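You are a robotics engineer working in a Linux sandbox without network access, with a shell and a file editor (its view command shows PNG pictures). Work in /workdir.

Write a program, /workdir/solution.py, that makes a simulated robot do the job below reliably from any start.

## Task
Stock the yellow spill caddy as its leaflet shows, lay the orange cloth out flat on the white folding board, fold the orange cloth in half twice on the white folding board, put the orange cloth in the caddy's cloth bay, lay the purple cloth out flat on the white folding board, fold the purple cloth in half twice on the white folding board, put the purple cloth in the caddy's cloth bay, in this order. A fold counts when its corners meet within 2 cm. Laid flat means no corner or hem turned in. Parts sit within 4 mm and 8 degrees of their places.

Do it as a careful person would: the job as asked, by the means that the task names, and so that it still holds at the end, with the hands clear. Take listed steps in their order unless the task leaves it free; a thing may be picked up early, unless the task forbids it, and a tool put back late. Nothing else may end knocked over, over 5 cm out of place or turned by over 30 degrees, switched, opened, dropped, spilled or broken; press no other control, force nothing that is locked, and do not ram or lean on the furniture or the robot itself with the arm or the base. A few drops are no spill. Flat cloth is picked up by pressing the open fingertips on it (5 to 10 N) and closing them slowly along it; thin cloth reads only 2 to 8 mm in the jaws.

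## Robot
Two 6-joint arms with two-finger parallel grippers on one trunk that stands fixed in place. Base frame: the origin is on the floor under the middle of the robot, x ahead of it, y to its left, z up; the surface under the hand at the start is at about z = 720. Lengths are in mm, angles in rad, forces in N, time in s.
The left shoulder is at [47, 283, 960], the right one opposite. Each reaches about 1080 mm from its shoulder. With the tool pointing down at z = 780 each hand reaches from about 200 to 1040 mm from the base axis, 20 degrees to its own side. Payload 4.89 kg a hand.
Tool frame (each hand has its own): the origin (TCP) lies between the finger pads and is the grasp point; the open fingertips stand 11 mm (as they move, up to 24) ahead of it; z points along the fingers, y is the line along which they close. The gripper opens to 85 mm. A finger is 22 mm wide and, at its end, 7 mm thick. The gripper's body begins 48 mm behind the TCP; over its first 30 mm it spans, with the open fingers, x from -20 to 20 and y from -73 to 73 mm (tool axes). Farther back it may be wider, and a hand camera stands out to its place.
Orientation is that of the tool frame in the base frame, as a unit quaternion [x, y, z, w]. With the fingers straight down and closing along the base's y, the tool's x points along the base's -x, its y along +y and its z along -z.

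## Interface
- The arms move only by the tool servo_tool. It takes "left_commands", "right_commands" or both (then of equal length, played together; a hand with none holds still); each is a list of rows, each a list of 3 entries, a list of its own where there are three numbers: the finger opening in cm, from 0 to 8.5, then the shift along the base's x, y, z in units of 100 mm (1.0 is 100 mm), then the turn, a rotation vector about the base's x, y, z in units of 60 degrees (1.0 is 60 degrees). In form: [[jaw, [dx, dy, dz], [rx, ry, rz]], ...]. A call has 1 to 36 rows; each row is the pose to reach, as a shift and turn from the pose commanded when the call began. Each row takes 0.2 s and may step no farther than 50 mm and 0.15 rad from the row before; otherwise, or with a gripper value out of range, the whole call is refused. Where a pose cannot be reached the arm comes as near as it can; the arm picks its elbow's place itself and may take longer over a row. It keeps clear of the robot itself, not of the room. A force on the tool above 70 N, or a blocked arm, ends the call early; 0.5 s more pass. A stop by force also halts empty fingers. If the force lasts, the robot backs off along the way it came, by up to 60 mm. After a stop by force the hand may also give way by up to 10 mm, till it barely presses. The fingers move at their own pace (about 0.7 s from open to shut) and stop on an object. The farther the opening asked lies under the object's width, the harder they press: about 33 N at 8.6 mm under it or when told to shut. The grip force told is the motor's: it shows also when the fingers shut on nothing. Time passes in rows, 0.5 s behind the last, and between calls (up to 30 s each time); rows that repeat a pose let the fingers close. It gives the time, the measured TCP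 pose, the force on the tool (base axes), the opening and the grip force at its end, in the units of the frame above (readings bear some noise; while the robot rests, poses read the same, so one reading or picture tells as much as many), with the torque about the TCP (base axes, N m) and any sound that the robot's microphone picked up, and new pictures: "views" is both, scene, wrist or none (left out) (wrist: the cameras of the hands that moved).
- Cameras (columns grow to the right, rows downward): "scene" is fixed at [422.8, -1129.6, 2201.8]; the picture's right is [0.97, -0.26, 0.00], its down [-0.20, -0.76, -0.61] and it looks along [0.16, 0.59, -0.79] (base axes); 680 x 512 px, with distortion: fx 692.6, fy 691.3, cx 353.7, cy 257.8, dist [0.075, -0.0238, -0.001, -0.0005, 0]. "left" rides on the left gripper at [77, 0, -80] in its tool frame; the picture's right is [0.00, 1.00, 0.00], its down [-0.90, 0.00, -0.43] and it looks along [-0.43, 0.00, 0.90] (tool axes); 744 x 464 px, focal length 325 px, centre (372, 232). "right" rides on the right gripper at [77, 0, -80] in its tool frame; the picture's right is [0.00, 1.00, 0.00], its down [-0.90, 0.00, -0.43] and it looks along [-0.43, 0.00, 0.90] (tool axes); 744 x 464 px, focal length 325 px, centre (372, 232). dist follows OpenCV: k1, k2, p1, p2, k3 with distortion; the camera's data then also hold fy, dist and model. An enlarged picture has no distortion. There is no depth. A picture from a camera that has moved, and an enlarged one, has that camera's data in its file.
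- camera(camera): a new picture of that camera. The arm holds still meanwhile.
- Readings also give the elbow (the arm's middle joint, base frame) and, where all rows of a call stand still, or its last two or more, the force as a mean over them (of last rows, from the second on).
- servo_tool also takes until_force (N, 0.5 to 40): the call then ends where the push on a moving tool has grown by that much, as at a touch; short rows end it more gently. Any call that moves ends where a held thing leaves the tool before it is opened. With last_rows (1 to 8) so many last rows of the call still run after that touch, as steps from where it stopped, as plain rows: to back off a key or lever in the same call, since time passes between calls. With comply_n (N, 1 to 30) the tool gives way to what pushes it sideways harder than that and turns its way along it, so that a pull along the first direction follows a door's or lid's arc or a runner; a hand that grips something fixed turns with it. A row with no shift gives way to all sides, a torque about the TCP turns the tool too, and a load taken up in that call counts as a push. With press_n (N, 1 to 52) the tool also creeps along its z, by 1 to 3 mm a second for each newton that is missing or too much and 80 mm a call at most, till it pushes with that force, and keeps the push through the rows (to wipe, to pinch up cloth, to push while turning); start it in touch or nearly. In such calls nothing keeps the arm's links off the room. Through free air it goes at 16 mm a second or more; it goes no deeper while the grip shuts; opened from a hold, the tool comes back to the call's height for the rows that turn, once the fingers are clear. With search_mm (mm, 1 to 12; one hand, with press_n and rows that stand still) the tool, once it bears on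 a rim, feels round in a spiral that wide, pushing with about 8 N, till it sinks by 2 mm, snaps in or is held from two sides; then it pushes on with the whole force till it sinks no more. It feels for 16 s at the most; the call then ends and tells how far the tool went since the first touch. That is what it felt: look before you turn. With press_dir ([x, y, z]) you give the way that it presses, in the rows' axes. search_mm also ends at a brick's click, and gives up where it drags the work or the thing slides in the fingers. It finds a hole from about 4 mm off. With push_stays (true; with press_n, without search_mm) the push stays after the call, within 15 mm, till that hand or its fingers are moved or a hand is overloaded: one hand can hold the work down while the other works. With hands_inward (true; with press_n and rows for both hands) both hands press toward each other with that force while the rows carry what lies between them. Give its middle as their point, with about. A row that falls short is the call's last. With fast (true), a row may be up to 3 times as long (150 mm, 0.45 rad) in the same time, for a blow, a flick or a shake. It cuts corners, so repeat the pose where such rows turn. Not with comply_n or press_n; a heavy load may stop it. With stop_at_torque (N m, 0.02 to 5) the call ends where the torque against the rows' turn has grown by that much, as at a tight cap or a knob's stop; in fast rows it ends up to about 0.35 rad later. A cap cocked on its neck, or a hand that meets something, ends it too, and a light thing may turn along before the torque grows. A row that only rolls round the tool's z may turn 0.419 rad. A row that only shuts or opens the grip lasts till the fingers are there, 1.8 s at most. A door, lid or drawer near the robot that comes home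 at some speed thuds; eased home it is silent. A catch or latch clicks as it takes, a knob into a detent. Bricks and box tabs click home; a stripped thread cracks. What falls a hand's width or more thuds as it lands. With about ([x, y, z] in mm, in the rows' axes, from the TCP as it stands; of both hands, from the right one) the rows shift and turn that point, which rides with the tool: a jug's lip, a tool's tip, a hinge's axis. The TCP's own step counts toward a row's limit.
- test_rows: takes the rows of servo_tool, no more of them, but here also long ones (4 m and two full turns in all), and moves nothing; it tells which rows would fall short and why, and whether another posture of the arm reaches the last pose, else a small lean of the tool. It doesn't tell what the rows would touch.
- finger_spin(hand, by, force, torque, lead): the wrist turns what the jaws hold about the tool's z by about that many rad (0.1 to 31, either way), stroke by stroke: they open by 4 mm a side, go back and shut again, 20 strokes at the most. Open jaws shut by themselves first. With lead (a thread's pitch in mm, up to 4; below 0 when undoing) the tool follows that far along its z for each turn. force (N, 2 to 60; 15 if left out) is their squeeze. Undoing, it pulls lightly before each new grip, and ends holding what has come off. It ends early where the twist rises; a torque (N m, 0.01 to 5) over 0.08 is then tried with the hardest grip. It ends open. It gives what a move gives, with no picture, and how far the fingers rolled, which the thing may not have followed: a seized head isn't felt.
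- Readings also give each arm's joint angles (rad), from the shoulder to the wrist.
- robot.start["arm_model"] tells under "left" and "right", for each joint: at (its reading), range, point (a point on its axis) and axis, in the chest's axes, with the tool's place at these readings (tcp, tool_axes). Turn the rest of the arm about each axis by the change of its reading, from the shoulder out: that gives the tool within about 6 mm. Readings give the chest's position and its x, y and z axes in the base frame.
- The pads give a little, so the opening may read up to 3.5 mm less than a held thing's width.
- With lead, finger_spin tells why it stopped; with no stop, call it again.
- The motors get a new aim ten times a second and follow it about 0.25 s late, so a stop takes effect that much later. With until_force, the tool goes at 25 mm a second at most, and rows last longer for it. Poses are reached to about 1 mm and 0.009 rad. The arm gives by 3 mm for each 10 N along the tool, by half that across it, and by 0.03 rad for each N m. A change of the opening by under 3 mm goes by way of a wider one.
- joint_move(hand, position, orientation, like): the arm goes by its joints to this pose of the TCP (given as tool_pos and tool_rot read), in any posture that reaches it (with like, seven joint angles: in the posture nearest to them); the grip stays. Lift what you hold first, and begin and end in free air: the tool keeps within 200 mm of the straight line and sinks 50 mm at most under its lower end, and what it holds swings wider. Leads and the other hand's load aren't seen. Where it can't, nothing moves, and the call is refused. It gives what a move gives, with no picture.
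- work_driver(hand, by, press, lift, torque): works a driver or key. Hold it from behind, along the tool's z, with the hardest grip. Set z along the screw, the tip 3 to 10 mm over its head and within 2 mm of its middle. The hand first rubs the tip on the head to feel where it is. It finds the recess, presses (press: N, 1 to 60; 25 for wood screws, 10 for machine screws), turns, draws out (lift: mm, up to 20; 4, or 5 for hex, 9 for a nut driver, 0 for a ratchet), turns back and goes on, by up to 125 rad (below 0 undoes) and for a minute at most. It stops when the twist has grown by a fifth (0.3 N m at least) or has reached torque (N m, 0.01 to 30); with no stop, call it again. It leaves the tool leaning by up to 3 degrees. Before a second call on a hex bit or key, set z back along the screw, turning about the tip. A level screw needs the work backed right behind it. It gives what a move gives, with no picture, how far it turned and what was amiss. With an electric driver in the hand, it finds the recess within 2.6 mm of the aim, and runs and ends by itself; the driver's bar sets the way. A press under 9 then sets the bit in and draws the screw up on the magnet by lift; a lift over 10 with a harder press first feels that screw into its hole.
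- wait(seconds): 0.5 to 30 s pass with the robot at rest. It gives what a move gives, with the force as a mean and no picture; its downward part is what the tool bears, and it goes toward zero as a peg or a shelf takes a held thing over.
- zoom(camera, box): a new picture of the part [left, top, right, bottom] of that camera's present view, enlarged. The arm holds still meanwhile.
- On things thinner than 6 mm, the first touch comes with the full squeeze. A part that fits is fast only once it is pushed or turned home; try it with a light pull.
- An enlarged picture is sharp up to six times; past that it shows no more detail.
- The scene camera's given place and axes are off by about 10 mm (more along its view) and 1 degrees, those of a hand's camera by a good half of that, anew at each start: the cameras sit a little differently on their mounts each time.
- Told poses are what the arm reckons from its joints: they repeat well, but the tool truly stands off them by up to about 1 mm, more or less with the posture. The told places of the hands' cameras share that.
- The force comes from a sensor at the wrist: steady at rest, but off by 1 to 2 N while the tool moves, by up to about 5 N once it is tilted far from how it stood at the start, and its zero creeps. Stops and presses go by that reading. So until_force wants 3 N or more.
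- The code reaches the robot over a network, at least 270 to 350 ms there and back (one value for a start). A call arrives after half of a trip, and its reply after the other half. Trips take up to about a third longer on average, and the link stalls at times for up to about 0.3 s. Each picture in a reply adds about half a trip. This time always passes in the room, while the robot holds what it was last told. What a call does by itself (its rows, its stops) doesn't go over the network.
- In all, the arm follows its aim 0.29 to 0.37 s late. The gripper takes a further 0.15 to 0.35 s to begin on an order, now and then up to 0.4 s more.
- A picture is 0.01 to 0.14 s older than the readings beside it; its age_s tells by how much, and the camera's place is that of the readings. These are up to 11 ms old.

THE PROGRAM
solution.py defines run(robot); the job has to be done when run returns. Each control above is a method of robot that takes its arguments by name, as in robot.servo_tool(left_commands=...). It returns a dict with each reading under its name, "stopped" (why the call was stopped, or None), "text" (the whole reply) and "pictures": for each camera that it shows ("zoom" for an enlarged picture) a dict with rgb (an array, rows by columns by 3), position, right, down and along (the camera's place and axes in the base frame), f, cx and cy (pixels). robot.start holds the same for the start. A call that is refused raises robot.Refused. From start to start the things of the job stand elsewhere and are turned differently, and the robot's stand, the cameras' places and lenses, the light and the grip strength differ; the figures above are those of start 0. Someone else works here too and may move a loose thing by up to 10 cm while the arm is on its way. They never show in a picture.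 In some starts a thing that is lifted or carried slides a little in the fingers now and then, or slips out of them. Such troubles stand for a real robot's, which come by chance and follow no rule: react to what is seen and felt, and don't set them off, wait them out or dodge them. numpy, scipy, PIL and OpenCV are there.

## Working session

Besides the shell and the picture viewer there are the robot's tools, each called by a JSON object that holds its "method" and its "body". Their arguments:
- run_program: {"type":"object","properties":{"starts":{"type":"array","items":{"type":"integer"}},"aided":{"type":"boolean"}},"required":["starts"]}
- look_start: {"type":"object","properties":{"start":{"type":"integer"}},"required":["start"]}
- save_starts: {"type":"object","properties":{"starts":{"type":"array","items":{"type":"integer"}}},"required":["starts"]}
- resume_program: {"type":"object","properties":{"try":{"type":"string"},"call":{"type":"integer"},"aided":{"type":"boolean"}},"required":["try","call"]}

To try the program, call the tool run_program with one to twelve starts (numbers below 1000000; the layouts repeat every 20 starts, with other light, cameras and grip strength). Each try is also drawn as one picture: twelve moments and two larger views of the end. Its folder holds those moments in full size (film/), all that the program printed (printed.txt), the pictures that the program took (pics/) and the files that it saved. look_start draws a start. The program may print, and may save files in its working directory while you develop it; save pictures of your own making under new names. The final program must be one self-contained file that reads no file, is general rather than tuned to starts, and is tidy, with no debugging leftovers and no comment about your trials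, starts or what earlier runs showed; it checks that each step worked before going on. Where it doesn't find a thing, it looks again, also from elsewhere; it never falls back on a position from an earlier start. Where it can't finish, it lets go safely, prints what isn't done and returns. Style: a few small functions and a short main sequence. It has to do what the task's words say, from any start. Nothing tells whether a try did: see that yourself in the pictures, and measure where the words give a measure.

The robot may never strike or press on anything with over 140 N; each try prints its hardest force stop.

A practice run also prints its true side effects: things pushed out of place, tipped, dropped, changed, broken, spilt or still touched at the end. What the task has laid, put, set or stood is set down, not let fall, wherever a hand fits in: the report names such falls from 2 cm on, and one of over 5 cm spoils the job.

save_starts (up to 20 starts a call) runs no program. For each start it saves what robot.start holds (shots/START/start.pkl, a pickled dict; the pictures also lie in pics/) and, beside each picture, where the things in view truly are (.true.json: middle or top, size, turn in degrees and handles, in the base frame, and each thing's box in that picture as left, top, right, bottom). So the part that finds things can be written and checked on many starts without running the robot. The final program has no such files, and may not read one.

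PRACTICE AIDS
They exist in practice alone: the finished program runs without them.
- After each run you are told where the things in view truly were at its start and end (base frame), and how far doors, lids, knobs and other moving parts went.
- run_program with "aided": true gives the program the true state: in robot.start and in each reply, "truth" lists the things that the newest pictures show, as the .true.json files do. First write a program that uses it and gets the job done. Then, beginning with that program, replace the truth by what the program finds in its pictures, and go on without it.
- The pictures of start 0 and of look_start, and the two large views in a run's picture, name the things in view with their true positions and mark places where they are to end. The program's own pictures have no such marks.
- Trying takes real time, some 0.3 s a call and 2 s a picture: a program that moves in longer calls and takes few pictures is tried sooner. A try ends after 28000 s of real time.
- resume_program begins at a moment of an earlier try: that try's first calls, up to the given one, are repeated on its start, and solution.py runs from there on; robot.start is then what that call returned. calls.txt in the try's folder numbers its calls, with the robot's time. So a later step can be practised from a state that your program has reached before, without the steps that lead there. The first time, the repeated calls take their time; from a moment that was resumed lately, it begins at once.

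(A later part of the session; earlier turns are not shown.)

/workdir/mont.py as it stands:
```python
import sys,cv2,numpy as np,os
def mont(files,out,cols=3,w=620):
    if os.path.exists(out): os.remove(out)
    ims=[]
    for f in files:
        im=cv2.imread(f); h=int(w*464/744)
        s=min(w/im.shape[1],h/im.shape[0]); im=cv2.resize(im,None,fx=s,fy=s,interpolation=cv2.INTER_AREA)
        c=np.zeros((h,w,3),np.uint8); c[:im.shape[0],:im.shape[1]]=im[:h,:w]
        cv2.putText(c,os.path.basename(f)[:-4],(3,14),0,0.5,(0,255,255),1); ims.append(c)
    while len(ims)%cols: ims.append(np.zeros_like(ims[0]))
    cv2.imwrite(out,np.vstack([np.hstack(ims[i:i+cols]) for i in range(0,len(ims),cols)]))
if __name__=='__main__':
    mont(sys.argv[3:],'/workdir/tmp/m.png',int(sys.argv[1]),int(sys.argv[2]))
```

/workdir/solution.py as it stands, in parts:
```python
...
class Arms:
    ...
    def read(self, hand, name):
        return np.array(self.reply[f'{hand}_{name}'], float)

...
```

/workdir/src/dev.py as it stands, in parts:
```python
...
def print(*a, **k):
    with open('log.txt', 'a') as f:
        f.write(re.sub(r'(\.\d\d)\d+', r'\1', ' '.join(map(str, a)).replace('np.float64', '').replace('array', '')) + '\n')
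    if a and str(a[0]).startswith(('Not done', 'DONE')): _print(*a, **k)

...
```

```bash
cd /workdir && cat tmp/e083.py 2>/dev/null | head -30; diff old/final_083.py old/final_087.py | head -300
```

```text
import numpy as np
D={93:([[808,-311,729],[801,-325,725],[793,-322,726],[794,-323,729]],[[788,-328,728],[772,-320,738],[786,-321,729],[785,-320,728]]),
94:([[804,-326,727],[802,-329,728],[794,-326,731],[812,-326,734]],[[786,-323,740],[786,-318,732],[775,-317,725],[774,-325,738]]),
95:([[829,-321,725],[828,-325,727],[821,-321,731],[836,-314,734]],[[806,-319,730],[803,-327,736],[816,-324,735],[819,-320,733]]),
96:([[784,-317,725],[783,-316,729],[784,-314,732],[794,-318,735]],[[764,-321,730],[770,-320,729],[769,-321,727],[765,-331,725]]),
97:([[859,-301,725],[857,-306,727],[857,-303,730],[865,-309,734]],[[839,-305,729],[823,-300,737],[840,-302,734],[839,-299,733]]),
98:([[852,-302,725],[846,-306,728],[851,-302,732],[858,-308,734]],[[826,-299,725],[818,-300,739],[833,-301,727],[836,-298,725]]),
99:([[813,-299,725],[810,-301,726],[809,-300,732],[822,-298,732]],[[798,-304,725],[792,-310,725],[778,-312,740],[785,-306,729]]),
100:([[819,-317,725],[817,-323,729],[821,-316,733],[829,-319,734]],[[806,-311,727],[794,-322,738],[807,-325,734],[801,-320,736]]),
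101:([[853,-319,739],[852,-327,725],[849,-326,727],[851,-329,729]],[[833,-323,727],[821,-323,735],[835,-327,729],[839,-328,727]]),
102:([[821,-296,728],[822,-298,729],[824,-295,732],[832,-298,734]],[[809,-302,739],[808,-296,733],[796,-297,725],[801,-308,736]]),
103:([[832,-320,727],[830,-330,725],[826,-336,726],[830,-329,728]],[[825,-350,726],[813,-341,734],[824,-340,727],[824,-339,725]]),
104:([[894,-299,725],[890,-303,726],[893,-300,731],[899,-304,733]],[[881,-311,728],[863,-303,732],[878,-303,729],[876,-300,725]])}
for s,cs in D.items():
    out=[]
    for c in cs:
        c=np.array(c,float); d=np.linalg.norm(c[:,None]-c[None],axis=2); dxy=np.linalg.norm((c[:,None]-c[None])[...,:2],axis=2)
        o=np.argsort(c[:,2])
        out.append('3D %.1f xy %.1f pairs %s'%(d.max(),dxy.max(),d[np.triu_indices(4,1)].round().astype(int)))
    print(s,' | '.join(out))
816,819c816,819
< # A colour belongs to the cloth if all rows of its tests weigh it above zero; end is its half of the bay, far (1) or near (-1).
< Cloth = namedtuple('Cloth', 'name tests end')
< CLOTHS = [Cloth('orange cloth', [(1, -1.6, 0), (1, 0, -1.6), (-0.1, 1, -0.8)], 1),
<           Cloth('purple cloth', [(0, -1.3, 1), (1, -1, 0), (-0.9, 0, 1)], -1)]
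---
> # A colour belongs to the cloth if all rows of its tests weigh it above zero; along is its place in the bay.
> Cloth = namedtuple('Cloth', 'name tests along')
> CLOTHS = [Cloth('orange cloth', [(1, -1.6, 0), (1, 0, -1.6), (-0.1, 1, -0.8)], -77),
>           Cloth('purple cloth', [(0, -1.3, 1), (1, -1, 0), (-0.9, 0, 1)], 77)]
1342c1342
< def aim_off(cloth, stage, slant):
---
> def aim_off(stage, slant):
1348,1349c1348,1349
<         return np.array([[0, 2.5 + cloth.end]] * 2)
<     return np.array([[0, -0.13], [-0.4, -0.13]]) * np.clip(slant, -30, 15) + [1.5 * cloth.end - 7.5, -1]
---
>         return np.array([[0, 3.0]] * 2)
>     return np.array([[0, -0.13], [-0.4, -0.13]]) * np.clip(slant, -30, 15) + [-6, -1]
1356c1356
<     aim = aim_off(cloth, stage, lying[:, 1].mean() - starts.mean())
---
>     aim = aim_off(stage, lying[:, 1].mean() - starts.mean())
1410,1411c1410,1411
< def put_in_bay(arms, y, caddy, end):
<     """Lifts the bitten cloth, and trails it over the wall into the near (-1) or far (1) end of the bay."""
---
> def put_in_bay(arms, y, caddy, middle):
>     """Lifts the bitten cloth, trails it over the far wall into the bay, and lays its middle this far along the bay."""
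1413,1414c1413,1414
<         arms.go({'right': [bite_pose(caddy.place(end * out, BAY_ROW - ASIDE), z, pitch, 'right', None, 0, caddy.yaw)[:2] + (jaw,)
<                            for out, z, pitch in way]}, **options)
---
>         arms.go({'right': [bite_pose(caddy.place(along, BAY_ROW - ASIDE), z, pitch, 'right', None, 0, caddy.yaw)[:2] + (jaw,)
>                            for along, z, pitch in way]}, **options)
1416,1418d1415
<     # The fingers' pitch over the wall, on the way down, at the landing, and as they sweep the bitten edge flat.
<     slant, steep, level, sweep = (42, 80, 55, 55) if end > 0 else (82, 102, 102, 68)
<     last = 29 if end > 0 else 38
1421c1418
<     carry((60, 878, slant), (215, 878, slant), step=30, hold=3)
---
>     carry((60, 878, 42), (215, 878, 42), step=30, hold=3)
1423,1427c1420,1425
<     carry((208, 848, slant), (135, 836, (steep + slant) / 2), step=15, hold=2)
<     carry((last + 37, 780, steep), step=15, hold=2)
<     carry((last, BAY_Z + 14, level), step=15, hold=1)
<     arms.go({'right': (None, None, 24)}, hold=3)
<     carry((last - 18, BAY_Z + 16, (level + sweep) / 2), (last - 38, BAY_Z + 18, sweep), (last - 42, BAY_Z + 32, sweep), jaw=24, step=8)
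---
>     carry((208, 848, 42), (135, 836, 61), step=15, hold=2)
>     last = middle - 46
>     carry((70, 780, 80), (last + 37, 778, 80), step=15, hold=2)
>     carry((last, BAY_Z + 14, 76), step=15, hold=1)
>     arms.go({'right': (None, None, 22)}, hold=3)
>     carry((last - 7, BAY_Z + 28, 76), (last - 9, BAY_Z + 35, 76), (last - 30, BAY_Z + 37, 76), jaw=22, step=7)
1455c1453
<     for _ in range(60):
---
>     for _ in range(40):
1467,1468c1465,1466
<                 put_in_bay(arms, bite_square(arms, cloth, corners, board), caddy, cloth.end)
<                 near = caddy.place(80 * cloth.end, BAY_ROW)
---
>                 put_in_bay(arms, bite_square(arms, cloth, corners, board), caddy, cloth.along)
>                 near = caddy.place(cloth.along, BAY_ROW)
```

```bash
cd /workdir && cat > tmp/cmp.py <<'EOF'
import numpy as np, io, contextlib
for name in ('083','085','087'):
    g={}
    with contextlib.redirect_stdout(io.StringIO()): exec(open(f'tmp/e{name}.py').read(), g)
    D=g['D']; res={}
    for m in ('3D all','xy all','3D adj','xy adj'):
        bad=[]
        for s,cs in D.items():
            if len(cs)<2: bad.append((s,'unfinished')); continue
            w=0
            for c in cs:
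                c=np.array(c,float)[:, :3 if m[0]=='3' else 2]
                d=np.linalg.norm(c[:,None]-c[None],axis=2)
                w=max(w, d.max() if m.endswith('all') else max(d[i,(i+1)%4] for i in range(4)))
            if w>20: bad.append((s,round(w,1)))
        print(name,m,12-len(bad),bad)
EOF
python3 tmp/cmp.py; ls runs/087_start127/pics | grep zoom | sed -n '29,36p' ; python3 mont.py 4 480 $(ls runs/087_start127/pics/*zoom*.png | sed -n '30,37p'); cmp runs/083_start93/solution.py old/final_083.py && echo same083
```

```text
083 3D all 7 [(93, np.float64(20.5)), (98, np.float64(22.9)), (99, np.float64(26.2)), (101, np.float64(20.3)), (104, np.float64(20.1))]
083 xy all 11 [(99, np.float64(21.5))]
083 3D adj 9 [(93, np.float64(20.5)), (99, np.float64(20.6)), (104, np.float64(20.1))]
083 xy adj 12 []
085 3D all 5 [(105, 'unfinished'), (106, np.float64(21.7)), (108, np.float64(22.3)), (110, np.float64(24.1)), (111, np.float64(26.0)), (115, np.float64(23.1)), (116, np.float64(20.3))]
085 xy all 7 [(105, 'unfinished'), (110, np.float64(21.4)), (111, np.float64(23.1)), (115, np.float64(20.8)), (116, np.float64(20.2))]
085 3D adj 7 [(105, 'unfinished'), (106, np.float64(21.7)), (108, np.float64(22.3)), (115, np.float64(23.1)), (116, np.float64(20.3))]
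085 xy adj 9 [(105, 'unfinished'), (115, np.float64(20.8)), (116, np.float64(20.2))]
087 3D all 6 [(117, np.float64(22.0)), (123, np.float64(25.8)), (124, np.float64(23.8)), (126, np.float64(20.7)), (127, 'unfinished'), (128, np.float64(20.6))]
087 xy all 6 [(117, np.float64(21.2)), (123, np.float64(23.3)), (124, np.float64(23.4)), (126, np.float64(20.6)), (127, 'unfinished'), (128, np.float64(20.2))]
087 3D adj 8 [(117, np.float64(22.0)), (123, np.float64(21.8)), (127, 'unfinished'), (128, np.float64(20.6))]
087 xy adj 9 [(117, np.float64(21.2)), (127, 'unfinished'), (128, np.float64(20.2))]
311_zoom.json
311_zoom.png
319_zoom.json
319_zoom.png
337_zoom.json
337_zoom.png
349_zoom.json
349_zoom.png
same083
```

View /workdir/tmp/m.png

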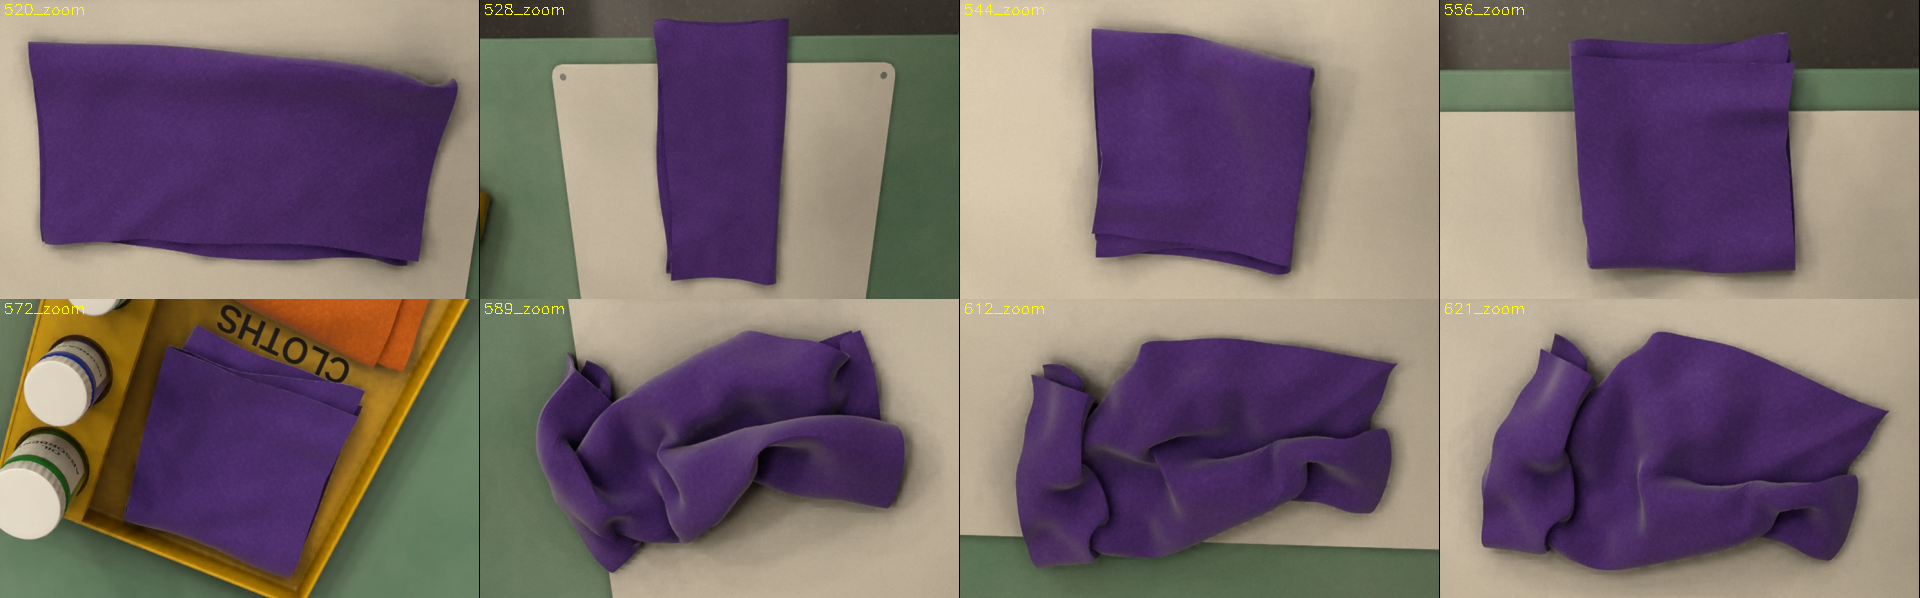

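```bash
cd /workdir && cp old/final_083.py solution.py && for s in 93 98 104; do cmp solution.py runs/083_start$s/solution.py && echo identical $s; done; python3 -m py_compile solution.py && echo compiles; python3 smoke.py 2>&1 | cut -c1-100; echo '--- imports / file access / debug'; grep -nE "^import|^from|open\(|imwrite|imread|pickle|np\.load|\.save|truth|DEBUG|dbg|TODO" solution.py; echo '--- prints'; grep -n "print(" solution.py; echo '--- trial words'; grep -niE "#.*(start [0-9]|trial|earlier run|tried|run [0-9])" solution.py; head -20 solution.py; echo '--- setbacks in 083'; for s in $(seq 93 104); do echo "$s: $(grep -v '^Done' runs/083_start$s/printed.txt | cut -c1-110 | tr '\n' '|')"; done
```

```text
identical 93
identical 98
identical 104
compiles
Done: stock the caddy
Done: lay out, fold and stow the orange cloth
Done: lay out, fold and stow the purple cloth
smoke ok 410 [('left', 'go', 'pinch_corners', 'stretch', (850, 0, 850)), ('right', 'go', 'go', 'stre
--- imports / file access / debug
5:from collections import namedtuple
6:from contextlib import suppress
7:from itertools import combinations, permutations, product, takewhile
9:import cv2
10:import numpy as np
11:from scipy.ndimage import gaussian_filter1d, minimum_filter1d
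12:from scipy.optimize import least_squares
13:from scipy.spatial.transform import Rotation as Rot
--- prints
797:            print(f'Setback: {trouble}.')
1485:            print(f'Setback: {trouble}.')
1502:        print('Done:', to_do.pop(0))
1505:            print('Done:', to_do.pop(0))
1507:        print(f'Stopped, because {trouble}. Not done:', '; '.join(to_do))
--- trial words
"""Stock the spill caddy, then flatten, fold and stow the orange and the purple cloth.

Lengths are in mm and angles in degrees, in the robot's base frame.
"""
from collections import namedtuple
from contextlib import suppress
from itertools import combinations, permutations, product, takewhile

import cv2
import numpy as np
from scipy.ndimage import gaussian_filter1d, minimum_filter1d
from scipy.optimize import least_squares
from scipy.spatial.transform import Rotation as Rot

HANDS = ('left', 'right')
SIDE = {'left': 1, 'right': -1}
SHOULDER = {hand: np.array([60.0, 420 * SIDE[hand], 960]) for hand in HANDS}
TABLE_Z = 720.0
TABLE_EDGE = 580.0
BOARD_Z = 723.0
--- setbacks in 083
93: 
94: 
95: 
96: Setback: the cloth is not in the fingers.|
97: 
98: Setback: the cloth is not in the fingers.|
99: Setback: a move was stopped (stopped in row 8 (right hand): the held thing left the tool; the commanded pose i|
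100: 
101: 
102: Setback: the cloth is not in the fingers.|Setback: the cloth is not in the fingers.|
103: Setback: the cloth is not in the fingers.|
104: 
```

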